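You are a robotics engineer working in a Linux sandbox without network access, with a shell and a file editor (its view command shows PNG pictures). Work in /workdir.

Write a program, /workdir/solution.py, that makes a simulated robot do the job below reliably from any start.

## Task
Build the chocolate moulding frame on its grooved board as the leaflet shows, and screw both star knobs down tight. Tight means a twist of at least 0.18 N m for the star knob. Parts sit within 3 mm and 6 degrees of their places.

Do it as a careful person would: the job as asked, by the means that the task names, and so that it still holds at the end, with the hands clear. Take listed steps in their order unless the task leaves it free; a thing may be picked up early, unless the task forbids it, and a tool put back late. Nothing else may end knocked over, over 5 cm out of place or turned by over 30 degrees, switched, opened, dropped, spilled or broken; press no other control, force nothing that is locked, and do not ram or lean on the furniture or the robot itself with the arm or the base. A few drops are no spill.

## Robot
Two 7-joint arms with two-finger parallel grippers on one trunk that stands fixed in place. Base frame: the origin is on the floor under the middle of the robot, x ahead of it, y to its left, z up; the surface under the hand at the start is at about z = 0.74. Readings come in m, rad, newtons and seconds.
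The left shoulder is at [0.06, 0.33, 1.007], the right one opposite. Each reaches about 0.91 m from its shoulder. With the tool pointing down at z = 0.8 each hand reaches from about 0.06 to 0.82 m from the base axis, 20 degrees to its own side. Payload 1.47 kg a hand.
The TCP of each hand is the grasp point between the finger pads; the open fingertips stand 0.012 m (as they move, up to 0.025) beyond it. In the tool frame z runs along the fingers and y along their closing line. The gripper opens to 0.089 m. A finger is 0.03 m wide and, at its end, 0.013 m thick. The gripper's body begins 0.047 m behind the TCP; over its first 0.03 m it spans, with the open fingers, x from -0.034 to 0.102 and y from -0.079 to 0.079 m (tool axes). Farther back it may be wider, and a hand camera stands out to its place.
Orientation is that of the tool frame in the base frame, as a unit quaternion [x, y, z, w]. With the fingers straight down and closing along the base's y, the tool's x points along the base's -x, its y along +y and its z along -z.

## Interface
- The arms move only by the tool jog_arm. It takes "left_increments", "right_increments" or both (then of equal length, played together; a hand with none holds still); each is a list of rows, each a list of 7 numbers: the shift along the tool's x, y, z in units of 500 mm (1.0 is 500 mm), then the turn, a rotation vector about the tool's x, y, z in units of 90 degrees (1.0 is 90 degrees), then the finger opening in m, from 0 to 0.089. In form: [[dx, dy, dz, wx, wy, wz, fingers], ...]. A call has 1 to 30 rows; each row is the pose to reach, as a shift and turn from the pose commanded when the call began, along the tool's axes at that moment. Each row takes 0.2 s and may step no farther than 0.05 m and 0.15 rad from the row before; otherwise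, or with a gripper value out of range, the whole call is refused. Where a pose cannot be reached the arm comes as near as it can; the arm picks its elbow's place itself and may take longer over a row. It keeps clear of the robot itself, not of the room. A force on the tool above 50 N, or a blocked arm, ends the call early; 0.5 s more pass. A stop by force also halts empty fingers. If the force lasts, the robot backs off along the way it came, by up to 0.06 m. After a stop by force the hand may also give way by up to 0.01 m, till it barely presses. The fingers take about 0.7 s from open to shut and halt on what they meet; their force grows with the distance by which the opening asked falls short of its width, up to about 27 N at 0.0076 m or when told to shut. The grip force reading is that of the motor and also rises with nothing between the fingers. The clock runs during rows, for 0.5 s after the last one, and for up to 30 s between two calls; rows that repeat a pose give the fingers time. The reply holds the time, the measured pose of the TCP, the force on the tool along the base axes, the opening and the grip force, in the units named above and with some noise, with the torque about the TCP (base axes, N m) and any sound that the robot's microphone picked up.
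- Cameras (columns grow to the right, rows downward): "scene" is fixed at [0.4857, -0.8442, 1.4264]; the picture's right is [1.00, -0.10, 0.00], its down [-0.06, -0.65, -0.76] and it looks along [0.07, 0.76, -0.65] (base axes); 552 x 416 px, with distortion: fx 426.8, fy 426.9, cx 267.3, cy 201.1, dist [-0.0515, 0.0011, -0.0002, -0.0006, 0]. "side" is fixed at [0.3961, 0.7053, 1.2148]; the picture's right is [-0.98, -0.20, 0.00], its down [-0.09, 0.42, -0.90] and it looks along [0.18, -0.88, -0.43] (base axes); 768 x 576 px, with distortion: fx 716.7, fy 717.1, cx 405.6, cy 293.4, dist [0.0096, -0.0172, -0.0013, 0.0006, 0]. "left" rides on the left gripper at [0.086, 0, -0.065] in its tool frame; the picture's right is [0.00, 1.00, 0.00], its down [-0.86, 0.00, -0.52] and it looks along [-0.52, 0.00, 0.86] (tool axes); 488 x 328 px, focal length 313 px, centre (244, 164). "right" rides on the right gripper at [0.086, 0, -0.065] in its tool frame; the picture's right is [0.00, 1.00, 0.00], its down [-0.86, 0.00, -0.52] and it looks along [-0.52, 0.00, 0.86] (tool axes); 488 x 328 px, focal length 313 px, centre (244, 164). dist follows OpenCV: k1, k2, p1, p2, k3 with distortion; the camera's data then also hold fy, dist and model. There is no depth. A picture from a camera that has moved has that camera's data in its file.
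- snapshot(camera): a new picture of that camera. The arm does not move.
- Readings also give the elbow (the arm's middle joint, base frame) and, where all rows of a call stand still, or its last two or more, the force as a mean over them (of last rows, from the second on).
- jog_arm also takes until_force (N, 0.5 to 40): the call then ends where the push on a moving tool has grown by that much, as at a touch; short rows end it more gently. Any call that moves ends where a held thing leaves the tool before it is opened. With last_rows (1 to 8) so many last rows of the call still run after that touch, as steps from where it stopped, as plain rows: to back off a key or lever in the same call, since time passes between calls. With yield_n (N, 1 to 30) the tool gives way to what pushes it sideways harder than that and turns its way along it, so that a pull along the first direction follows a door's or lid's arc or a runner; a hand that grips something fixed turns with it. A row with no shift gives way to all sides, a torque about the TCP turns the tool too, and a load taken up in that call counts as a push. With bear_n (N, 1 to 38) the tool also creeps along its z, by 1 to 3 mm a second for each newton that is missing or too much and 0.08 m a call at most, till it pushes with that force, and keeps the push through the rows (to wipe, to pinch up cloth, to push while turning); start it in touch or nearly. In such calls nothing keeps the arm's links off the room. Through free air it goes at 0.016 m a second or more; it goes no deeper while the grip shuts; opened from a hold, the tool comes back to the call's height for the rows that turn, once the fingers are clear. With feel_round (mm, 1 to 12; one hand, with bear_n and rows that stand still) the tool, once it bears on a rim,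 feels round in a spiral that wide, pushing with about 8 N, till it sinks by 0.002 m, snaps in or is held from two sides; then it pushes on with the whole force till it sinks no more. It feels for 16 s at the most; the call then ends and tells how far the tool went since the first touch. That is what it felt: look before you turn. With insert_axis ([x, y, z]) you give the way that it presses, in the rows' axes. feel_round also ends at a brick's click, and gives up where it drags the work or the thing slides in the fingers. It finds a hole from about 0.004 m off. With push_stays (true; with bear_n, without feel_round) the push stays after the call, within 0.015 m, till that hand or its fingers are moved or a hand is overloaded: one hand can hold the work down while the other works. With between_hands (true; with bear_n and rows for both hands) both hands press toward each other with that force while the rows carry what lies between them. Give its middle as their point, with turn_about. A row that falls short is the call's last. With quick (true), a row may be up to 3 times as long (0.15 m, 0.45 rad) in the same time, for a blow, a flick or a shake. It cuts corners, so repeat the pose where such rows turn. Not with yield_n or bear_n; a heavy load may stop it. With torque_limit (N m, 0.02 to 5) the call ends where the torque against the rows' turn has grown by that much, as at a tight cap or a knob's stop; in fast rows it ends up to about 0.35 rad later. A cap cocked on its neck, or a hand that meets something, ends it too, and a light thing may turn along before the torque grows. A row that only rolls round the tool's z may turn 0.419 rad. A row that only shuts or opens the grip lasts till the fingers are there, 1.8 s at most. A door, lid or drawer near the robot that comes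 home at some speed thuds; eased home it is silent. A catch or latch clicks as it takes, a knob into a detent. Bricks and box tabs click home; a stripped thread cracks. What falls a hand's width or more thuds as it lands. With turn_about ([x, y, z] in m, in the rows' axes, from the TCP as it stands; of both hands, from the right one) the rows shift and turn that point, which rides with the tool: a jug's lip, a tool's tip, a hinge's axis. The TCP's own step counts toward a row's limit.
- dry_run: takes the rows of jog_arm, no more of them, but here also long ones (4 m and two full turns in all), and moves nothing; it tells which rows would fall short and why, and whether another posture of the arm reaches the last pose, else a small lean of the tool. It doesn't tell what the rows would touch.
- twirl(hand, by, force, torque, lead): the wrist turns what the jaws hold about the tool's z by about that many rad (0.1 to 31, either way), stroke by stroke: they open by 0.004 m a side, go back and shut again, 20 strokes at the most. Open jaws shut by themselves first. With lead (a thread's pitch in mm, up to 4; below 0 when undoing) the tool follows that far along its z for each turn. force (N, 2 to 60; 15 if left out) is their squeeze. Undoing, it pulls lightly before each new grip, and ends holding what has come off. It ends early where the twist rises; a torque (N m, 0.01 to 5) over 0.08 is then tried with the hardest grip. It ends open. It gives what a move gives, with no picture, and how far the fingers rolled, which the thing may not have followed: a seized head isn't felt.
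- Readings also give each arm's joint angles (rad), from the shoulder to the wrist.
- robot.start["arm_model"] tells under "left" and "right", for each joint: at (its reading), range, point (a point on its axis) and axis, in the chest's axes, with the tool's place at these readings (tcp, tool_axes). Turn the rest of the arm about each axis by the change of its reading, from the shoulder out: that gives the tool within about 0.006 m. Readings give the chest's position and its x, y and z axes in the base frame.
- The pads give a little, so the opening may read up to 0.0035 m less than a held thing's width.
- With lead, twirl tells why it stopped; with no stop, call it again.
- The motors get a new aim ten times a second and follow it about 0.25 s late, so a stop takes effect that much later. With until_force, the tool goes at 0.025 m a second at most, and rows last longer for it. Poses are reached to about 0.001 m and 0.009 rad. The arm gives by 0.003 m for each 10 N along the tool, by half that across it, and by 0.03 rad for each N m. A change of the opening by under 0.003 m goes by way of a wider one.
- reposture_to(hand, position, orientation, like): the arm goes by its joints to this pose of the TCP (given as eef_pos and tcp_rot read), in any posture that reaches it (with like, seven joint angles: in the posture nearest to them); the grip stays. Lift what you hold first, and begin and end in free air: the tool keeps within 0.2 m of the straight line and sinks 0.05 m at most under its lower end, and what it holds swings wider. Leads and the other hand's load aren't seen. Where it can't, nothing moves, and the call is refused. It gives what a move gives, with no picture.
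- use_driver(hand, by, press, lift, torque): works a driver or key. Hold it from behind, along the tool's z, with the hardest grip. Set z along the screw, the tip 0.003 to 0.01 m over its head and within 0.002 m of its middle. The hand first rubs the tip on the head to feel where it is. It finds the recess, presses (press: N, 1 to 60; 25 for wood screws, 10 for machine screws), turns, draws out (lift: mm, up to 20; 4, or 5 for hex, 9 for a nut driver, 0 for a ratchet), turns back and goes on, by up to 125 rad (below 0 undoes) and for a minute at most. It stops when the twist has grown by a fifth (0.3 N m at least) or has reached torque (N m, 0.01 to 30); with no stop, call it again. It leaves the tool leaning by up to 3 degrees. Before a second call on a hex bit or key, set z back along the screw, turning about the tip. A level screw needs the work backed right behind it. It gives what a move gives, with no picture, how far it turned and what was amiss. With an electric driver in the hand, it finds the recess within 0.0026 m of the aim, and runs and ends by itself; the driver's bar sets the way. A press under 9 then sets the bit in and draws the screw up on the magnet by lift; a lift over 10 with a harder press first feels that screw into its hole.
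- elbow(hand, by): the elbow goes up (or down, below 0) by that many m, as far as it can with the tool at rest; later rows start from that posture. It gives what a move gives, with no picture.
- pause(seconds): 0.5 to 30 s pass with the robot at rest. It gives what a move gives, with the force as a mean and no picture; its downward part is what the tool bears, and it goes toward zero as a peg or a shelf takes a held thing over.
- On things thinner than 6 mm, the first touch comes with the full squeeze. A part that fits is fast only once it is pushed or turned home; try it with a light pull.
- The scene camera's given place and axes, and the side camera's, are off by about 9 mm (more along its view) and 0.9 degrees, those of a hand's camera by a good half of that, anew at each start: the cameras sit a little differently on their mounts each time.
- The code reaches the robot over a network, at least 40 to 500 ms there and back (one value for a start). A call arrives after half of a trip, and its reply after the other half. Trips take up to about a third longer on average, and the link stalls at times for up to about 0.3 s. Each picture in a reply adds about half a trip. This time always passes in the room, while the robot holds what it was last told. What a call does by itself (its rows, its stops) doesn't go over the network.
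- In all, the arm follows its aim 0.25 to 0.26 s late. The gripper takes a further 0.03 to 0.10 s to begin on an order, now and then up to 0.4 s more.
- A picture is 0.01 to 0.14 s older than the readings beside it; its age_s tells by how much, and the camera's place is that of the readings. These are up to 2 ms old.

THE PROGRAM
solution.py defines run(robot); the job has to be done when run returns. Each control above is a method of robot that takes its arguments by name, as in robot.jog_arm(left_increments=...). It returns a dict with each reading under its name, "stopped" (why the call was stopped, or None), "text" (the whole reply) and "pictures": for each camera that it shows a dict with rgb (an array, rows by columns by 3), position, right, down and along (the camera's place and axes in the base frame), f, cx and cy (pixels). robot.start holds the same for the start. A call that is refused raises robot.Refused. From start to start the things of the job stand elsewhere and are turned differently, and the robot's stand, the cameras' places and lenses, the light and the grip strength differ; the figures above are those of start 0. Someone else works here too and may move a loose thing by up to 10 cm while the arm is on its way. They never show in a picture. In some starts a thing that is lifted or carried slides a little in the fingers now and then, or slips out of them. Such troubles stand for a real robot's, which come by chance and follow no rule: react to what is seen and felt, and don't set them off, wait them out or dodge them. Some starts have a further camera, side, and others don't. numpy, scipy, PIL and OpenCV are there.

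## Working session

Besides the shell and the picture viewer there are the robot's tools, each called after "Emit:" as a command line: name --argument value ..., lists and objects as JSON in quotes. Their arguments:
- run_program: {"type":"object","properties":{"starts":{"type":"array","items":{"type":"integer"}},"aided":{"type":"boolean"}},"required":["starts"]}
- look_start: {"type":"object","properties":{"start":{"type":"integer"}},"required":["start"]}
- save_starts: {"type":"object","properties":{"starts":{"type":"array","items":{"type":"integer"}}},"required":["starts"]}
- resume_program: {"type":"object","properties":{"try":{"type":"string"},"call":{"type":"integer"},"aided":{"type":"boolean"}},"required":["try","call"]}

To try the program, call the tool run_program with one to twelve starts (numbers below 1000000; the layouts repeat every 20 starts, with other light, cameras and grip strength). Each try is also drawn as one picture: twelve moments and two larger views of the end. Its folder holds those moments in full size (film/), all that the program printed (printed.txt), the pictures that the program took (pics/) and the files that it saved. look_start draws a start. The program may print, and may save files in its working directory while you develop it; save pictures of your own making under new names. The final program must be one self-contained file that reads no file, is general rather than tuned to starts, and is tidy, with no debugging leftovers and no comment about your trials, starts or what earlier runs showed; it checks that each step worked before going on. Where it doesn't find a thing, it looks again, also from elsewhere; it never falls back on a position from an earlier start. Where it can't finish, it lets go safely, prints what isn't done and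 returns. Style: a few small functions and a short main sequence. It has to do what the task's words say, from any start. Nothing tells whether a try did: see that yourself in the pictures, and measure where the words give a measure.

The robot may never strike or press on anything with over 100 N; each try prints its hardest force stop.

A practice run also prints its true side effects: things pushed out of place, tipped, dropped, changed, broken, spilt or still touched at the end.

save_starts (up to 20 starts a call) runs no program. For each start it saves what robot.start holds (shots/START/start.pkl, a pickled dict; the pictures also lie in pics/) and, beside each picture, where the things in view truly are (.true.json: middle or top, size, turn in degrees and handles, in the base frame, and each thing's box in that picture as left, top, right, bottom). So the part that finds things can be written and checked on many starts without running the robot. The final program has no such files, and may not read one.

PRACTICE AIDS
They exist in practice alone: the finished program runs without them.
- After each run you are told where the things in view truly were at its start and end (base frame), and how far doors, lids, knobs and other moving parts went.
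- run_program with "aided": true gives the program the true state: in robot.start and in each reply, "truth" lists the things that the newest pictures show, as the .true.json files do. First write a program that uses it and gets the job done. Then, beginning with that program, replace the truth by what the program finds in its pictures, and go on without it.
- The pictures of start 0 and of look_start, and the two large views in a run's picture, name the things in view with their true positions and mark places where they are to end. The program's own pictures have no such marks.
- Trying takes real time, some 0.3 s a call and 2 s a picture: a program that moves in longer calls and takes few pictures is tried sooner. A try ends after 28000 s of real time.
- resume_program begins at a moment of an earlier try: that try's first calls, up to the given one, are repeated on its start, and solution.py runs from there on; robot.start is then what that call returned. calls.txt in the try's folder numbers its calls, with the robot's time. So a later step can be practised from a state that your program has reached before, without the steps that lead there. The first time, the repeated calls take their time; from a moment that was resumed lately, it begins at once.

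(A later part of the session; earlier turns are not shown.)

Emit:
run_program --starts '[2,7,8,11,12,13,14,15]' --aided true

```text
start 2: the program ran to its end; ended at 1073 s after 524 calls; force stops 0; side effects: none; picture: runs/017_start2/film.png
truly, at the start (base frame, m): grooved board middle [0.474, -0.123, 0.778], turned -96.0 degrees; end slat middle [0.704, 0.158, 0.755], turned 62.0 degrees; cross slat middle [0.472, 0.09, 0.762], turned -12.0 degrees; cross slat middle [0.505, 0.247, 0.762], turned -12.0 degrees; cross slat middle [0.489, 0.168, 0.762], turned -12.0 degrees; end slat middle [0.48, 0.129, 0.762], turned -12.0 degrees; side rail middle [0.645, -0.131, 0.76], turned -92.0 degrees; dividing rail middle [0.687, -0.133, 0.76], turned -92.0 degrees; side rail middle [0.729, -0.134, 0.76], turned -92.0 degrees; clamp bar middle [0.466, -0.32, 0.75], turned -91.0 degrees; clamp bar middle [0.464, -0.448, 0.75], turned -59.0 degrees; star knob middle [0.673, -0.337, 0.752], turned -62.0 degrees; star knob middle [0.631, -0.398, 0.752], turned 92.0 degrees; grinding disc middle [0.447, -0.575, 0.754], turned -90.0 degrees; splash hood middle [0.597, -0.575, 0.768], turned -90.0 degrees; cross slat holder middle [0.489, 0.168, 0.748], turned -102.0 degrees
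truly, at the end (base frame, m): grooved board middle [0.474, -0.123, 0.778], turned -96.0 degrees; end slat middle [0.484, -0.015, 0.779], turned -6.0 degrees; cross slat middle [0.469, -0.176, 0.779], turned -6.0 degrees; cross slat middle [0.479, -0.069, 0.779], turned -6.0 degrees; cross slat middle [0.474, -0.123, 0.779], turned -6.0 degrees; end slat middle [0.464, -0.23, 0.779], turned -6.0 degrees; side rail middle [0.407, -0.116, 0.781], turned -95.0 degrees; dividing rail middle [0.474, -0.123, 0.781], turned -95.0 degrees; side rail middle [0.542, -0.129, 0.781], turned -96.0 degrees; clamp bar middle [0.487, 0.008, 0.796], turned -95.0 degrees; clamp bar middle [0.462, -0.254, 0.796], turned -95.0 degrees; star knob middle [0.454, -0.335, 0.753], turned -137.0 degrees; star knob middle [0.631, -0.398, 0.752], turned 92.0 degrees; grinding disc middle [0.447, -0.575, 0.754], turned -90.0 degrees; splash hood middle [0.597, -0.575, 0.768], turned -90.0 degrees; long rail holder middle [0.687, -0.133, 0.748], turned -2.0 degrees
, -0.01, 1.26, -0.99]
[1008s c499 p152] inspect star knob 0.93 err[ 0.   0.1 -0.3] yaw-59.9 tilt0.0/0.0
[1017s c503 p153]   hover 0.93 err[ 0.3 -0.1 -0.7] yaw-59.9 tilt0.0/0.0
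[1024s c506 p153]   shut gap 31.2 off [-0.7  0.7  1.4]
[1050s c514 p153]   put aside [ 462.9 -331.5  756.7]
Traceback (most recent call last):
  File "solution.py", line 1347, in run
    try: (EXPERIMENT if 'EXPERIMENT' in G and (robot.start['time'] > 50 or 'ALWAYS' in G) else _run)(R())
         ~~~~~~~~~~~~~~~~~~~~~~~~~~~~~~~~~~~~~~~~~~~~~~~~~~~~~~~~~~~~~~~~~~~~~~~~~~~~~~~~~~~~~~~~~~~^^^^^
  File "solution.py", line 1377, in EXPERIMENT
    part = bench.inspect(bench.loose[-1]); axis = part.frame[:3, 2]; print('axis', axis*10)
  File "solution.py", line 1304, in g
    r = f(*a, **k); after(r, *a); return r
  File "solution.py", line 843, in inspect
    raise Mishap(f"the {part.kind.name} is not where it was seen")
<run_path>.Mishap: the star knob is not where it was seen
[1072s c524 p155] end, real 1197 cpu 57

start 7: the program ran to its end; ended at 773 s after 409 calls; force stops 0; side effects: none; picture: runs/017_start7/film.png
truly, at the start (base frame, m): grooved board middle [0.466, 0.035, 0.778], turned -91.0 degrees; end slat middle [0.452, 0.35, 0.762], turned 2.0 degrees; cross slat middle [0.456, 0.23, 0.762], turned 2.0 degrees; cross slat middle [0.451, 0.39, 0.762], turned 2.0 degrees; cross slat middle [0.697, 0.318, 0.755], turned -44.0 degrees; end slat middle [0.454, 0.27, 0.762], turned 2.0 degrees; side rail middle [0.639, 0.013, 0.76], turned -85.0 degrees; dividing rail middle [0.681, 0.016, 0.76], turned -85.0 degrees; side rail middle [0.723, 0.019, 0.76], turned -85.0 degrees; clamp bar middle [0.573, -0.169, 0.75], turned -91.0 degrees; clamp bar middle [0.436, -0.319, 0.75], turned 110.0 degrees; star knob middle [0.556, -0.263, 0.752], turned -89.0 degrees; star knob middle [0.775, -0.266, 0.752], turned -49.0 degrees;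 cross slat holder middle [0.453, 0.31, 0.748], turned -88.0 degrees; long rail holder middle [0.681, 0.016, 0.748], turned 5.0 degrees; leaflet middle [0.897, 0.037, 0.873], turned -86.0 degrees
truly, at the end (base frame, m): grooved board middle [0.466, 0.035, 0.778], turned -91.0 degrees; end slat middle [0.469, 0.143, 0.779], turned -1.0 degrees; cross slat middle [0.466, -0.019, 0.779], turned -1.0 degrees; cross slat middle [0.467, 0.035, 0.779], turned -1.0 degrees; cross slat middle [0.468, 0.089, 0.779], turned -1.0 degrees; end slat middle [0.465, -0.073, 0.779], turned -1.0 degrees; side rail middle [0.399, 0.036, 0.781], turned -91.0 degrees; dividing rail middle [0.467, 0.035, 0.781], turned -91.0 degrees; side rail middle [0.535, 0.034, 0.781], turned -91.0 degrees; clamp bar middle [0.469, 0.167, 0.796], turned -91.0 degrees; clamp bar middle [0.464, -0.097, 0.796], turned 89.0 degrees; star knob middle [0.491, -0.215, 0.753], turned -39.0 degrees; star knob middle [0.775, -0.266, 0.752], turned -49.0 degrees; grinding disc middle [0.447, -0.425, 0.754], turned -90.0 degrees; splash hood middle [0.597, -0.425, 0.768], turned -90.0 degrees; long rail holder middle [0.68, 0.016, 0.748], turned 5.0 degrees
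~~~~~~~~~~~~~~~~~~~~~~~~~~~~~~~~~~~~~~~~~~~~~~~~^^^^^
  File "solution.py", line 1376, in EXPERIMENT
    lift(arm, grasp(bench, part, Grip(arm, hold, hold, 0.031, 0.046))); put_aside(bench, arm)
                                                                        ~~~~~~~~~^^^^^^^^^^^^
  File "solution.py", line 1304, in g
    r = f(*a, **k); after(r, *a); return r
  File "solution.py", line 1071, in put_aside
    arm.move(raised(goal, -0.004), step=0.003, until_force=6)
    ~~~~~~~~^^^^^^^^^^^^^^^^^^^^^^^^^^^^^^^^^^^^^^^^^^^^^^^^^
  File "solution.py", line 152, in move
    if not self.play(path + path[-1:], **options):
           ~~~~~~~~~^^^^^^^^^^^^^^^^^^^^^^^^^^^^^
  File "solution.py", line 1287, in play
    try: return _play(self, poses, **o)
                ~~~~~^^^^^^^^^^^^^^^^^^
  File "solution.py", line 140, in play
    raise Mishap(f"the {name} slipped out of the fingers")
<run_path>.Mishap: the star knob slipped out of the fingers
[773s c409 p111] end, real 910 cpu 41

start 8: the program ran to its end; ended at 900 s after 454 calls; force stops 0; side effects: none; picture: runs/017_start8/film.png
truly, at the start (base frame, m): grooved board middle [0.367, 0.028, 0.778], turned -90.0 degrees; end slat middle [0.421, 0.346, 0.762], turned 5.0 degrees; cross slat middle [0.43, 0.226, 0.762], turned 5.0 degrees; cross slat middle [0.417, 0.386, 0.762], turned 5.0 degrees; cross slat middle [0.424, 0.306, 0.762], turned 5.0 degrees; end slat middle [0.427, 0.266, 0.762], turned 5.0 degrees; side rail middle [0.522, 0.026, 0.76], turned -101.0 degrees; dividing rail middle [0.563, 0.019, 0.76], turned -101.0 degrees; side rail middle [0.605, 0.011, 0.76], turned -101.0 degrees; clamp bar middle [0.3, -0.247, 0.75], turned 18.0 degrees; clamp bar middle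 [0.475, -0.293, 0.75], turned -18.0 degrees; star knob middle [0.54, -0.17, 0.752], turned -16.0 degrees; star knob middle [0.635, -0.22, 0.752], turned 22.0 degrees; cross slat holder middle [0.424, 0.306, 0.748], turned -85.0 degrees; long rail holder middle [0.563, 0.019, 0.748], turned -11.0 degrees; splash hood middle [0.497, -0.425, 0.768], turned -90.0 degrees
truly, at the end (base frame, m): grooved board middle [0.367, 0.028, 0.778], turned -90.0 degrees; end slat middle [0.366, 0.135, 0.779], turned 0.0 degrees; cross slat middle [0.367, -0.027, 0.779], turned 0.0 degrees; cross slat middle [0.367, 0.081, 0.779], turned 0.0 degrees; cross slat middle [0.367, 0.027, 0.779], turned 0.0 degrees; end slat middle [0.368, -0.081, 0.779], turned 0.0 degrees; side rail middle [0.299, 0.028, 0.781], turned -90.0 degrees; dividing rail middle [0.367, 0.027, 0.781], turned -90.0 degrees; side rail middle [0.435, 0.027, 0.781], turned -90.0 degrees; clamp bar middle [0.367, 0.159, 0.796], turned 90.0 degrees; clamp bar middle [0.367, -0.103, 0.796], turned -89.0 degrees; star knob middle [0.484, -0.198, 0.752], turned -21.0 degrees; star knob middle [0.635, -0.22, 0.752], turned 22.0 degrees; long rail holder middle [0.562, 0.019, 0.748], turned -11.0 degrees; splash hood middle [0.497, -0.425, 0.768], turned -90.0 degrees; cross slat holder middle [0.424, 0.306, 0.748], turned -85.0 degrees
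02, -0.37, 1.87, 0.01, 1.25, -1.0]
[887s c449 p110] inspect star knob 0.83 err[-0.1  0.4 -0. ] yaw59.4 tilt0.0/0.0
[887s c449 p110]   grip right hold [-0. -0. 25.] pitch 0.00 lean 0.00 open 44
[900s c454 p111]   hover 0.04 err[ 59.8 -17.7  -0. ] yaw64.4 tilt0.0/0.0
Traceback (most recent call last):
  File "solution.py", line 1347, in run
    try: (EXPERIMENT if 'EXPERIMENT' in G and (robot.start['time'] > 50 or 'ALWAYS' in G) else _run)(R())
         ~~~~~~~~~~~~~~~~~~~~~~~~~~~~~~~~~~~~~~~~~~~~~~~~~~~~~~~~~~~~~~~~~~~~~~~~~~~~~~~~~~~~~~~~~~~^^^^^
  File "solution.py", line 1370, in EXPERIMENT
    grip = choose_grip(bench, part, seat, lambda: 0); lift(grip.arm, grasp(bench, part, grip)); drop_in_cell(grip.arm)
                                                                     ~~~~~^^^^^^^^^^^^^^^^^^^
  File "solution.py", line 1025, in grasp
    raise Mishap(f"the {part.kind.name} has been moved")
<run_path>.Mishap: the star knob has been moved
[900s c454 p111] end, real 1047 cpu 39

start 11: the program ran to its end; ended at 821 s after 428 calls; force stops 0; side effects: none; picture: runs/017_start11/film.png
truly, at the start (base frame, m): grooved board middle [0.487, -0.072, 0.778], turned -93.0 degrees; end slat middle [0.576, 0.215, 0.755], turned 93.0 degrees; cross slat middle [0.462, 0.142, 0.762], turned 4.0 degrees; cross slat middle [0.449, 0.301, 0.762], turned 4.0 degrees; cross slat middle [0.456, 0.222, 0.762], turned 4.0 degrees; end slat middle [0.459, 0.182, 0.762], turned 4.0 degrees; side rail middle [0.762, -0.068, 0.753], turned 91.0 degrees; dividing rail middle [0.672, -0.039, 0.76], turned -90.0 degrees; side rail middle [0.714, -0.039, 0.76], turned -90.0 degrees; clamp bar middle [0.599, -0.263, 0.75], turned -91.0 degrees; clamp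 bar middle [0.571, -0.316, 0.75], turned -87.0 degrees; star knob middle [0.722, -0.349, 0.752], turned 70.0 degrees; star knob middle [0.548, -0.465, 0.752], turned 21.0 degrees; cross slat holder middle [0.456, 0.222, 0.748], turned -86.0 degrees; long rail holder middle [0.672, -0.039, 0.748], turned 0.0 degrees; grinding disc middle [0.447, -0.525, 0.754], turned -90.0 degrees
truly, at the end (base frame, m): grooved board middle [0.487, -0.072, 0.778], turned -93.0 degrees; end slat middle [0.492, 0.036, 0.779], turned 177.0 degrees; cross slat middle [0.485, -0.126, 0.779], turned -3.0 degrees; cross slat middle [0.49, -0.018, 0.779], turned -3.0 degrees; cross slat middle [0.487, -0.072, 0.779], turned -3.0 degrees; end slat middle [0.482, -0.18, 0.779], turned -3.0 degrees; side rail middle [0.555, -0.075, 0.781], turned 87.0 degrees; dividing rail middle [0.487, -0.072, 0.781], turned -93.0 degrees; side rail middle [0.419, -0.069, 0.781], turned -93.0 degrees; clamp bar middle [0.493, 0.06, 0.796], turned -93.0 degrees; clamp bar middle [0.481, -0.202, 0.796], turned -92.0 degrees; star knob middle [0.434, -0.289, 0.753], turned 6.0 degrees; star knob middle [0.548, -0.465, 0.752], turned 21.0 degrees; grinding disc middle [0.447, -0.525, 0.754], turned -90.0 degrees; splash hood middle [0.597, -0.525, 0.768], turned -90.0 degrees; bridge bar middle [0.477, -0.62, 0.749], turned -90.0 degrees
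 star knob 0.95 [ 548 -465  750]
[762s c403 p110] inspect star knob 0.86 err[-0.2  0.6  1.9] yaw-9.8 tilt0.0/0.0
[770s c407 p111]   hover 0.69 err[-1.2  0.6  1.5] yaw-9.8 tilt0.0/0.0
[776s c410 p111]   shut gap 33.3 off [0.8 0.2 0.2]
[800s c418 p111]   put aside [ 444.6 -287.3  757.6]
Traceback (most recent call last):
  File "solution.py", line 1347, in run
    try: (EXPERIMENT if 'EXPERIMENT' in G and (robot.start['time'] > 50 or 'ALWAYS' in G) else _run)(R())
         ~~~~~~~~~~~~~~~~~~~~~~~~~~~~~~~~~~~~~~~~~~~~~~~~~~~~~~~~~~~~~~~~~~~~~~~~~~~~~~~~~~~~~~~~~~~^^^^^
  File "solution.py", line 1377, in EXPERIMENT
    part = bench.inspect(bench.loose[-1]); axis = part.frame[:3, 2]; print('axis', axis*10)
  File "solution.py", line 1304, in g
    r = f(*a, **k); after(r, *a); return r
  File "solution.py", line 843, in inspect
    raise Mishap(f"the {part.kind.name} is not where it was seen")
<run_path>.Mishap: the star knob is not where it was seen
[821s c428 p113] end, real 968 cpu 40

start 12: the program ran to its end; ended at 1250 s after 516 calls; force stops 0; side effects: none; picture: runs/017_start12/film.png
truly, at the start (base frame, m): grooved board middle [0.537, -0.08, 0.778], turned -91.0 degrees; end slat middle [0.542, 0.238, 0.762], turned 4.0 degrees; cross slat middle [0.694, 0.213, 0.755], turned -72.0 degrees; cross slat middle [0.539, 0.278, 0.762], turned 4.0 degrees; cross slat middle [0.545, 0.198, 0.762], turned 4.0 degrees; end slat middle [0.547, 0.158, 0.762], turned 4.0 degrees; side rail middle [0.677, -0.102, 0.76], turned -91.0 degrees; dividing rail middle [0.719, -0.103, 0.76], turned -91.0 degrees; side rail middle [0.819, -0.124, 0.753], turned 83.0 degrees; clamp bar middle [0.544, -0.33, 0.75], turned -88.0 degrees; clamp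 bar middle [0.747, -0.358, 0.75], turned -100.0 degrees; star knob middle [0.525, -0.282, 0.752], turned -172.0 degrees; star knob middle [0.452, -0.278, 0.752], turned 172.0 degrees; grinding disc middle [0.497, -0.525, 0.754], turned -90.0 degrees; splash hood middle [0.647, -0.525, 0.768], turned -90.0 degrees; cross slat holder middle [0.545, 0.198, 0.748], turned -86.0 degrees
truly, at the end (base frame, m): grooved board middle [0.531, -0.084, 0.778], turned -91.0 degrees; end slat middle [0.534, 0.024, 0.779], turned -1.0 degrees; cross slat middle [0.531, -0.138, 0.779], turned -1.0 degrees; cross slat middle [0.532, -0.084, 0.779], turned -1.0 degrees; cross slat middle [0.533, -0.03, 0.779], turned -1.0 degrees; end slat middle [0.53, -0.192, 0.779], turned -1.0 degrees; side rail middle [0.464, -0.083, 0.781], turned -91.0 degrees; dividing rail middle [0.532, -0.084, 0.781], turned -91.0 degrees; side rail middle [0.6, -0.085, 0.781], turned 89.0 degrees; clamp bar middle [0.534, 0.047, 0.796], turned -91.0 degrees; clamp bar middle [0.53, -0.215, 0.796], turned -91.0 degrees; star knob middle [0.534, 0.047, 0.818], turned 137.0 degrees; star knob middle [0.529, -0.215, 0.818], turned 139.0 degrees; grinding disc middle [0.497, -0.525, 0.754], turned -90.0 degrees; splash hood middle [0.647, -0.525, 0.768], turned -90.0 degrees; bridge bar middle [0.527, -0.62, 0.749], turned -90.0 degrees
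 hold [-0. -0. 25.] pitch 0.00 lean 0.00 open 44
[1042s c490 p137]   hover 0.96 err[-0.2 -0.5 -0.2] yaw0.1 tilt0.0/0.0
[1048s c493 p137]   shut gap 30.8 off [-0.7 -0.3 -0. ]
[1053s c497 p138]   in hand 0.92 0.92 moved [0. 0. 0.] pitch 0.0 err[-0.1  0.  -0.8] yaw-0.0 tilt0.4/1.0
[1056s c499 p139]   in hand 0.88 0.88 moved [0. 0. 0.] pitch 0.0 err[-0.1 -0.5 -0.4] yaw-0.1 tilt0.1/0.0
[1086s c506 p139]   inserted True part at [-1.5  5.1  5.7] None
[1086s c506 p139]   twirl 25 None ['fingers rolled: 17.453'] z 845.1
[1150s c507 p139]   twirl 25 None ['fingers rolled: 15.359'] z 843.7
[1213s c508 p139]   twirl 25 the twist at the wrist rose to the torque asked for ['fingers rolled: 1.92'] z 844.0
[1247s c515 p141]   board 0.7 err[-0.2 -0.7 -0.6] yaw0.0 tilt0.0/0.0
[1247s c515 p141]   sits True 0.79 [ 0.5  0.5 -0.6] err[-0.1 -0.2 -1.2] yaw59.7 tilt0.0/0.0 | seat err[-0.7 -0.5 -0.6] yaw-50.0 tilt0.0/0.0
The frame is built and both star knobs are tight.
[1250s c516 p141] end, real 1659 cpu 69

start 13: the program ran to its end; ended at 1191 s after 500 calls; force stops 0; side effects: none; picture: runs/017_start13/film.png
truly, at the start (base frame, m): grooved board middle [0.494, -0.072, 0.778], turned -88.0 degrees; end slat middle [0.49, 0.255, 0.762], turned -1.0 degrees; cross slat middle [0.487, 0.136, 0.762], turned -1.0 degrees; cross slat middle [0.646, 0.193, 0.755], turned 81.0 degrees; cross slat middle [0.766, 0.142, 0.755], turned 92.0 degrees; end slat middle [0.488, 0.176, 0.762], turned -1.0 degrees; side rail middle [0.665, -0.104, 0.76], turned -97.0 degrees; dividing rail middle [0.707, -0.11, 0.76], turned -97.0 degrees; side rail middle [0.748, -0.115, 0.76], turned -97.0 degrees; clamp bar middle [0.576, -0.339, 0.75], turned -4.0 degrees; clamp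 bar middle [0.453, -0.339, 0.75], turned -93.0 degrees; star knob middle [0.66, -0.292, 0.752], turned 169.0 degrees; star knob middle [0.754, -0.302, 0.752], turned -5.0 degrees; cross slat holder middle [0.489, 0.216, 0.748], turned -91.0 degrees; grinding disc middle [0.447, -0.525, 0.754], turned -90.0 degrees
truly, at the end (base frame, m): grooved board middle [0.489, -0.073, 0.778], turned -89.0 degrees; end slat middle [0.487, 0.034, 0.779], turned 1.0 degrees; cross slat middle [0.491, -0.127, 0.779], turned 1.0 degrees; cross slat middle [0.49, -0.073, 0.779], turned 1.0 degrees; cross slat middle [0.489, -0.02, 0.779], turned 1.0 degrees; end slat middle [0.493, -0.182, 0.779], turned 1.0 degrees; side rail middle [0.422, -0.075, 0.781], turned -88.0 degrees; dividing rail middle [0.49, -0.073, 0.781], turned -89.0 degrees; side rail middle [0.558, -0.072, 0.781], turned -88.0 degrees; clamp bar middle [0.494, -0.204, 0.796], turned -88.0 degrees; clamp bar middle [0.486, 0.059, 0.796], turned -89.0 degrees; star knob middle [0.486, 0.057, 0.818], turned 141.0 degrees; star knob middle [0.493, -0.204, 0.818], turned -49.0 degrees; splash hood middle [0.597, -0.525, 0.768], turned -90.0 degrees; grinding disc middle [0.447, -0.525, 0.754], turned -90.0 degrees; bridge bar middle [0.477, -0.62, 0.749], turned -90.0 degrees
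ip right hold [-0. -0. 25.] pitch 0.00 lean 0.00 open 44
[980s c469 p121]   hover 0.94 err[ 0.1 -0.5 -0.3] yaw0.2 tilt0.0/0.0
[989s c475 p121]   shut gap 30.7 off [-0.4  0.3  0. ]
[994s c479 p122]   in hand 0.88 0.88 moved [0. 0. 0.] pitch 0.0 err[ 0.3  0.3 -0.4] yaw0.6 tilt0.5/1.0
[997s c481 p123]   in hand 0.88 0.88 moved [0. 0. 0.] pitch 0.0 err[ 0.6  0.2 -0.6] yaw0.1 tilt0.5/1.0
[1028s c490 p123]   inserted True part at [0.  6.1 4.6] None
[1028s c490 p123]   twirl 25 None ['fingers rolled: 16.93'] z 844.8
[1090s c491 p123]   twirl 25 None ['fingers rolled: 15.533'] z 842.5
[1153s c492 p123]   twirl 25 the twist at the wrist rose to the torque asked for ['fingers rolled: 1.902'] z 842.3
[1188s c499 p125]   board 0.69 err[-0.5 -0.1 -0.2] yaw0.6 tilt0.2/0.0
[1188s c499 p125]   sits True 0.77 [ 0.3  0.1 -0.7] err[-0.5 -0.4 -0.5] yaw60.4 tilt0.0/0.0 | seat err[-0.8  0.4  0.2] yaw-39.4 tilt0.2/0.0
The frame is built and both star knobs are tight.
[1191s c500 p125] end, real 1607 cpu 50

start 14: the program ran to its end; ended at 1193 s after 428 calls; force stops 0; side effects: none; picture: runs/017_start14/film.png
truly, at the start (base frame, m): grooved board middle [0.486, -0.027, 0.778], turned -95.0 degrees; end slat middle [0.501, 0.303, 0.762], turned 18.0 degrees; cross slat middle [0.715, 0.231, 0.755], turned -92.0 degrees; cross slat middle [0.488, 0.341, 0.762], turned 18.0 degrees; cross slat middle [0.663, 0.199, 0.755], turned 105.0 degrees; end slat middle [0.526, 0.226, 0.762], turned 18.0 degrees; side rail middle [0.632, -0.058, 0.76], turned -89.0 degrees; dividing rail middle [0.674, -0.057, 0.76], turned -89.0 degrees; side rail middle [0.716, -0.056, 0.76], turned -89.0 degrees; clamp bar middle [0.401, -0.326, 0.75], turned -29.0 degrees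; clamp bar middle [0.628, -0.269, 0.75], turned -96.0 degrees; star knob middle [0.595, -0.407, 0.752], turned -79.0 degrees; star knob middle [0.527, -0.338, 0.752], turned -134.0 degrees; cross slat holder middle [0.513, 0.264, 0.748], turned -72.0 degrees; grinding disc middle [0.447, -0.475, 0.754], turned -90.0 degrees; long rail holder middle [0.674, -0.057, 0.748], turned 1.0 degrees
truly, at the end (base frame, m): grooved board middle [0.482, -0.029, 0.778], turned -95.0 degrees; end slat middle [0.492, 0.079, 0.779], turned -5.0 degrees; cross slat middle [0.483, -0.029, 0.779], turned -5.0 degrees; cross slat middle [0.487, 0.025, 0.779], turned -5.0 degrees; cross slat middle [0.478, -0.083, 0.779], turned 175.0 degrees; end slat middle [0.473, -0.137, 0.779], turned -5.0 degrees; side rail middle [0.415, -0.022, 0.781], turned -95.0 degrees; dividing rail middle [0.483, -0.029, 0.781], turned -95.0 degrees; side rail middle [0.55, -0.035, 0.781], turned -95.0 degrees; clamp bar middle [0.472, -0.16, 0.796], turned -95.0 degrees; clamp bar middle [0.493, 0.102, 0.796], turned -95.0 degrees; star knob middle [0.471, -0.16, 0.818], turned -100.0 degrees; star knob middle [0.494, 0.101, 0.818], turned -165.0 degrees; splash hood middle [0.597, -0.475, 0.768], turned -90.0 degrees; grinding disc middle [0.447, -0.475, 0.754], turned -90.0 degrees; bridge bar middle [0.477, -0.57, 0.749], turned -90.0 degrees
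old [-0. -0. 25.] pitch 0.00 lean 0.00 open 44
[982s c400 p100]   hover 0.93 err[-0.4  0.4 -0.6] yaw-60.1 tilt0.0/0.0
[990s c404 p100]   shut gap 30.9 off [-1.  -0.5  1.2]
[996s c408 p101]   in hand 0.93 0.93 moved [0. 0. 0.] pitch 0.0 err[-0.5  0.2 -0.2] yaw-60.2 tilt0.1/0.0
[1000s c410 p102]   in hand 0.89 0.89 moved [0. 0. 0.] pitch 0.0 err[ 0.2 -0.5 -0.2] yaw-60.3 tilt0.0/0.0
[1033s c418 p102]   inserted True part at [-1.5  3.7  4. ] None
[1033s c418 p102]   twirl 25 None ['fingers rolled: 16.581'] z 842.3
[1093s c419 p102]   twirl 25 None ['fingers rolled: 15.708'] z 839.5
[1155s c420 p102]   twirl 25 the twist at the wrist rose to the torque asked for ['fingers rolled: 1.937'] z 839.5
[1189s c427 p104]   board 0.69 err[ 0.1 -0.7 -0.7] yaw0.2 tilt0.1/0.0
[1189s c427 p104]   sits True 0.76 [ 0.6  0.7 -0.7] err[ 0.2  0.6 -1.4] yaw-59.9 tilt0.0/0.0 | seat err[ 0.  -0.6 -0.7] yaw5.2 tilt0.1/0.0
The frame is built and both star knobs are tight.
[1193s c428 p104] end, real 1564 cpu 38

start 15: the program ran to its end; ended at 1134 s after 417 calls; force stops 0; side effects: none; picture: runs/017_start15/film.png
truly, at the start (base frame, m): grooved board middle [0.47, -0.02, 0.778], turned -92.0 degrees; end slat middle [0.49, 0.316, 0.762], turned 5.0 degrees; cross slat middle [0.688, 0.144, 0.755], turned 11.0 degrees; cross slat middle [0.674, 0.273, 0.755], turned -91.0 degrees; cross slat middle [0.493, 0.276, 0.762], turned 5.0 degrees; end slat middle [0.497, 0.236, 0.762], turned 5.0 degrees; side rail middle [0.629, -0.093, 0.76], turned 99.0 degrees; dividing rail middle [0.674, -0.035, 0.76], turned -90.0 degrees; side rail middle [0.716, -0.035, 0.76], turned -90.0 degrees; clamp bar middle [0.471, -0.222, 0.75], turned -92.0 degrees; clamp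 bar middle [0.674, -0.277, 0.75], turned -95.0 degrees; star knob middle [0.765, -0.209, 0.752], turned -101.0 degrees; star knob middle [0.485, -0.333, 0.752], turned -122.0 degrees; cross slat holder middle [0.493, 0.276, 0.748], turned -85.0 degrees; long rail holder middle [0.674, -0.035, 0.748], turned 0.0 degrees; grinding disc middle [0.447, -0.475, 0.754], turned -90.0 degrees
truly, at the end (base frame, m): grooved board middle [0.467, -0.022, 0.778], turned -93.0 degrees; end slat middle [0.472, 0.086, 0.779], turned -3.0 degrees; cross slat middle [0.464, -0.075, 0.779], turned -3.0 degrees; cross slat middle [0.47, 0.032, 0.779], turned -3.0 degrees; cross slat middle [0.467, -0.022, 0.779], turned -3.0 degrees; end slat middle [0.461, -0.129, 0.779], turned -3.0 degrees; side rail middle [0.399, -0.018, 0.781], turned 87.0 degrees; dividing rail middle [0.467, -0.022, 0.781], turned -93.0 degrees; side rail middle [0.535, -0.025, 0.781], turned -93.0 degrees; clamp bar middle [0.473, 0.11, 0.796], turned -93.0 degrees; clamp bar middle [0.46, -0.152, 0.796], turned -92.0 degrees; star knob middle [0.474, 0.109, 0.818], turned -173.0 degrees; star knob middle [0.459, -0.153, 0.818], turned -171.0 degrees; splash hood middle [0.597, -0.475, 0.768], turned -90.0 degrees; grinding disc middle [0.447, -0.475, 0.754], turned -90.0 degrees; bridge bar middle [0.477, -0.57, 0.749], turned -90.0 degrees
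 grip right hold [-0. -0. 25.] pitch 0.00 lean 0.00 open 44
[926s c390 p100]   hover 0.96 err[-0.4  0.8  0.2] yaw0.3 tilt0.0/0.0
[934s c395 p100]   shut gap 30.6 off [-0.4  0.  -0.2]
[940s c399 p101]   in hand 0.86 0.86 moved [0. 0. 0.] pitch 0.0 err[0.7 0.4 0.7] yaw0.3 tilt0.2/0.0
[944s c401 p102]   in hand 0.85 0.91 moved [0. 0. 0.] pitch 0.0 err[ 0.   0.5 -0.6] yaw0.2 tilt0.6/1.0
[973s c407 p102]   inserted True part at [-1.4  6.1  6.1] None
[973s c407 p102]   twirl 25 None ['fingers rolled: 16.581'] z 846.1
[1034s c408 p102]   twirl 25 None ['fingers rolled: 15.708'] z 842.1
[1096s c409 p102]   twirl 25 the twist at the wrist rose to the torque asked for ['fingers rolled: 2.339'] z 841.6
[1131s c416 p104]   board 0.69 err[ 0.3  1.2 -0.5] yaw0.0 tilt0.1/0.0
[1131s c416 p104]   sits True 0.75 [ 0.4  0.  -0.3] err[ 0.1  0.6 -0.5] yaw0.4 tilt0.0/0.0 | seat err[ 0.1 -0.  -0.2] yaw78.0 tilt0.1/0.0
The frame is built and both star knobs are tight.
[1134s c417 p104] end, real 1501 cpu 41
```

```bash
cd /workdir; ls; ls dev; wc -l src/*.py; ls runs 2>/dev/null | tail; cat src/a_motion.py
```

```text
dev
pics
runs
shots
solution.py
src
start0
base0.py
cal0.py
col.py
col2.py
col3.py
ed.py
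exp1.py
exp2.py
exp4.py
exp5.py
exp6.py
joints.py
kin.py
lay.py
load.py
log.py
mont.py
o1.py
src_012
src_013
sum.sh
t1.py
t10.py
t11.py
t12.py
t13.py
t14.py
t15.py
t2.py
t3.py
t4.py
t5.py
t6.py
t7.py
t8.py
t9.py
tall.py
x003.npy
  203 src/a_motion.py
  171 src/b_shapes.py
  295 src/c_vision.py
  186 src/d_bench.py
  133 src/e_grips.py
  268 src/f_main.py
 1256 total
015_start37
016_start17
017_start11
017_start12
017_start13
017_start14
017_start15
017_start2
017_start7
017_start8
"""Builds the chocolate moulding frame: slats, rails, clamp bars and star knobs, in the leaflet's order."""
import copy
import re
from collections import namedtuple
from itertools import product

import cv2
import numpy as np
from scipy.spatial.transform import Rotation

UP = np.array([0.0, 0.0, 1.0])
TABLE = 0.74
TRAVEL_HEIGHT = 0.88
OPEN = 0.089


class Mishap(Exception):
    """A step went wrong; after a new look the job can go on."""


class Stuck(Exception):
    """The job cannot be finished."""


# ---------------------------------------------------------------- poses

def pose(position=(0, 0, 0), turn=(0, 0, 0)):
    """A 4 x 4 pose from a position and a rotation vector."""
    result = np.eye(4)
    result[:3, :3] = cv2.Rodrigues(np.array(turn, float))[0]
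    result[:3, 3] = position
    return result


def inv(frame):
    return np.linalg.inv(frame)


def apply(frame, points):
    return np.asarray(points) @ frame[:3, :3].T + frame[:3, 3]


def turn_of(frame):
    return Rotation.from_matrix(frame[:3, :3]).as_rotvec()


def unit(vectors):
    return vectors / np.maximum(np.linalg.norm(vectors, axis=-1, keepdims=True), 1e-9)


def distance(a, b):
    return np.linalg.norm(a[:3, 3] - b[:3, 3])


def raised(frame, height):
    return pose(UP * height) @ frame


def aloft(tcp):
    return raised(tcp, max(TRAVEL_HEIGHT - tcp[2, 3], 0))


QUARTERS = [pose(turn=(k * np.pi / 2, 0, 0)) for k in range(4)]
FINGERS_DOWN = pose(turn=(0, np.pi, 0))
CAMERA = pose((0.086, 0, -0.065), (0, -0.543, 0)) @ pose(turn=(0, 0, np.pi / 2))


def tool_pose(position, yaw, swing=(0, 0, 0)):
    """Fingers down, turned by yaw about the vertical and then tipped by swing."""
    return pose(position, swing) @ pose(turn=UP * yaw) @ FINGERS_DOWN


def viewpoint(target, span, yaw, pitch):
    """The tool pose whose camera sees target from span away, pitch off the vertical."""
    tcp = pose(turn=UP * yaw) @ pose(turn=(0, 0.543 - pitch, 0)) @ FINGERS_DOWN
    camera = tcp @ CAMERA
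    tcp[:3, 3] = np.asarray(target) - span * camera[:3, 2] - camera[:3, 3]
    return tcp


# ---------------------------------------------------------------- arms

class Arm:
    """One arm with its gripper and camera. held is the thing in its fingers, in the tool frame."""

    def __init__(self, robot, side):
        self.robot, self.side = robot, side
        self.sign = 1 if side == "left" else -1
        self.shoulder = np.array([0.06, 0.33 * self.sign, 1.007])
        self.home = tool_pose((0.53, 0.45 * self.sign, 1.02), 2.4 * self.sign)
        self.mount, self.tints = np.eye(4), []
        self.opening, self.held = OPEN, None
        self.read(robot.start)

    def read(self, reply):
        self.tcp = pose(reply[self.side + "_eef_pos"],
                        Rotation.from_quat(reply[self.side + "_tcp_rot"]).as_rotvec())
        self.gap, self.joints = reply[self.side + "_finger_gap"], reply[self.side + "_joint angles"]
        return reply

    def heading(self, tcp):
        offset = tcp[:3, 3] - self.shoulder
        return np.arctan2(offset[1], offset[0])

    def angles(self, tcp):
        """Yaw, counted within the wrist's range, and swing of a tool pose."""
        swing = unit(np.cross(-UP, tcp[:3, 2])) * np.arccos(np.clip(-tcp[2, 2], -1, 1))
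        twist = turn_of(pose(turn=-swing) @ tcp @ FINGERS_DOWN)[2] - self.heading(tcp)
        return self.heading(tcp) + twist % (2 * np.pi * self.sign), swing

    def stretch(self, tcp):
        """The least distance from shoulder to wrist that a tool pose needs."""
        offset = tcp[:3, 3] - 0.247 * tcp[:3, 2] - self.shoulder
        along = offset @ tcp[:3, 2]
        return np.hypot(along, np.linalg.norm(offset - along * tcp[:3, 2]) - 0.076)

    def reaches(self, tcp):
        wrist = apply(tcp, (0, 0, -0.247))
        return (self.stretch(tcp) < 0.643 and self.stretch(aloft(tcp)) < 0.652 and wrist[0] > 0.19
                and 0.45 < abs(self.angles(tcp)[0] - self.heading(tcp)) < 5.8)

    def unfold(self):
        """Go home by the joints, to the posture with the elbow up and room in the wrist."""
        like = [-self.sign * self.heading(self.home), 0.3, 0.0, 1.9, 0.0, 1.2, -1.1]
        try:
            self.read(self.robot.reposture_to(
                hand=self.side, position=self.home[:3, 3].tolist(), like=[float(angle) for angle in like],
                orientation=Rotation.from_matrix(self.home[:3, :3]).as_quat().tolist()))
        except self.robot.Refused:
            self.go(self.home)

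    def play(self, poses, **options):
        """One call through the given tool poses; False if it was stopped."""
        steps = [inv(self.tcp) @ tcp for tcp in poses]
        rows = [[*map(float, step[:3, 3] / 0.5), *map(float, turn_of(step) / (np.pi / 2)), float(self.opening)]
                for step in steps]
        reply = self.read(self.robot.jog_arm(**{self.side + "_increments": rows}, **options))
        if self.held and self.gap < 0.004:
            name, self.held = self.held.kind.name, None
            raise Mishap(f"the {name} slipped out of the fingers")
        return not reply["stopped"]

    def move(self, goal, step=0.04, **options):
        """Go straight toward a tool pose; False if something stopped the hand."""
        yaw, swing = self.angles(goal)
        for _ in range(4):
            start, (yaw0, swing0) = self.tcp[:3, 3], self.angles(self.tcp)
            turn = abs(yaw - yaw0) + np.linalg.norm(swing - swing0)
            count = int(max(distance(self.tcp, goal) / step, turn / 0.135)) + 1
            path = [tool_pose(start + t * (goal[:3, 3] - start), yaw0 + t * (yaw - yaw0), swing0 + t * (swing - swing0))
                    for t in np.linspace(0, 1, count + 1)[1:23]]
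            if not self.play(path + path[-1:], **options):
                return False
            if count <= 22:
                break
        return True

    def off(self, goal):
        """How far the tool is from a pose: shift in the base frame, and angle."""
        return goal[:3, 3] - self.tcp[:3, 3], np.linalg.norm(turn_of(inv(self.tcp) @ goal))

    def go(self, goal):
        """Go straight to a tool pose; near the table, feel for what may be in the way."""
        shift, angle = self.off(goal)
        guard = {"until_force": 8} if goal[2, 3] < TRAVEL_HEIGHT - 0.01 else {}
        if (np.linalg.norm(shift) > 0.005 or angle > 0.02) and not self.move(goal, **guard):
            raise Mishap(f"the {self.side} hand met something on its way")

    def travel(self, goal):
        """Go to a tool pose, if it is far by way of a height that clears all that lies on the table."""
        shift, angle = self.off(goal)
        if np.linalg.norm(shift[:2]) > 0.02 or angle > 0.1:
            self.go(aloft(self.tcp))
            self.go(aloft(goal))
            wound_up = abs(self.joints[2]) > 1.3 or distance(self.tcp, aloft(goal)) > 0.012
            if wound_up:
                self.go(self.home)
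                self.unfold()
                self.go(aloft(goal))
        self.go(goal)

    def settle(self, goal):
        """Travel to a tool pose and trim the hand, or the middle of what it holds, onto it."""
        self.travel(goal)
        middle = pose(self.held.frame[:3, 3]) if self.held else np.eye(4)
        for _ in range(4):
            error = inv(self.tcp @ middle) @ goal @ middle
            if np.linalg.norm(error[:3, 3] * (1, 1, 0.3)) < 0.0007 and np.linalg.norm(turn_of(error)) < 0.008:
                break
            trim = middle @ pose(0.6 * error[:3, 3], 0.6 * turn_of(error)) @ inv(middle)
            if np.linalg.norm(trim[:3, 3]) > 0.01 or np.linalg.norm(turn_of(trim)) > 0.05:
                raise Mishap(f"the {self.side} arm fell short")
            self.play([self.tcp @ trim] * 2)

    def grip(self, opening):
        self.opening = opening
        self.play([self.tcp] * 4)

    def release(self):
        """Open just wide enough to be free of what is held, and rise."""
        self.held = None
        self.grip(min(self.gap + 0.009, OPEN))
        self.move(raised(self.tcp, 0.045), step=0.008)
```

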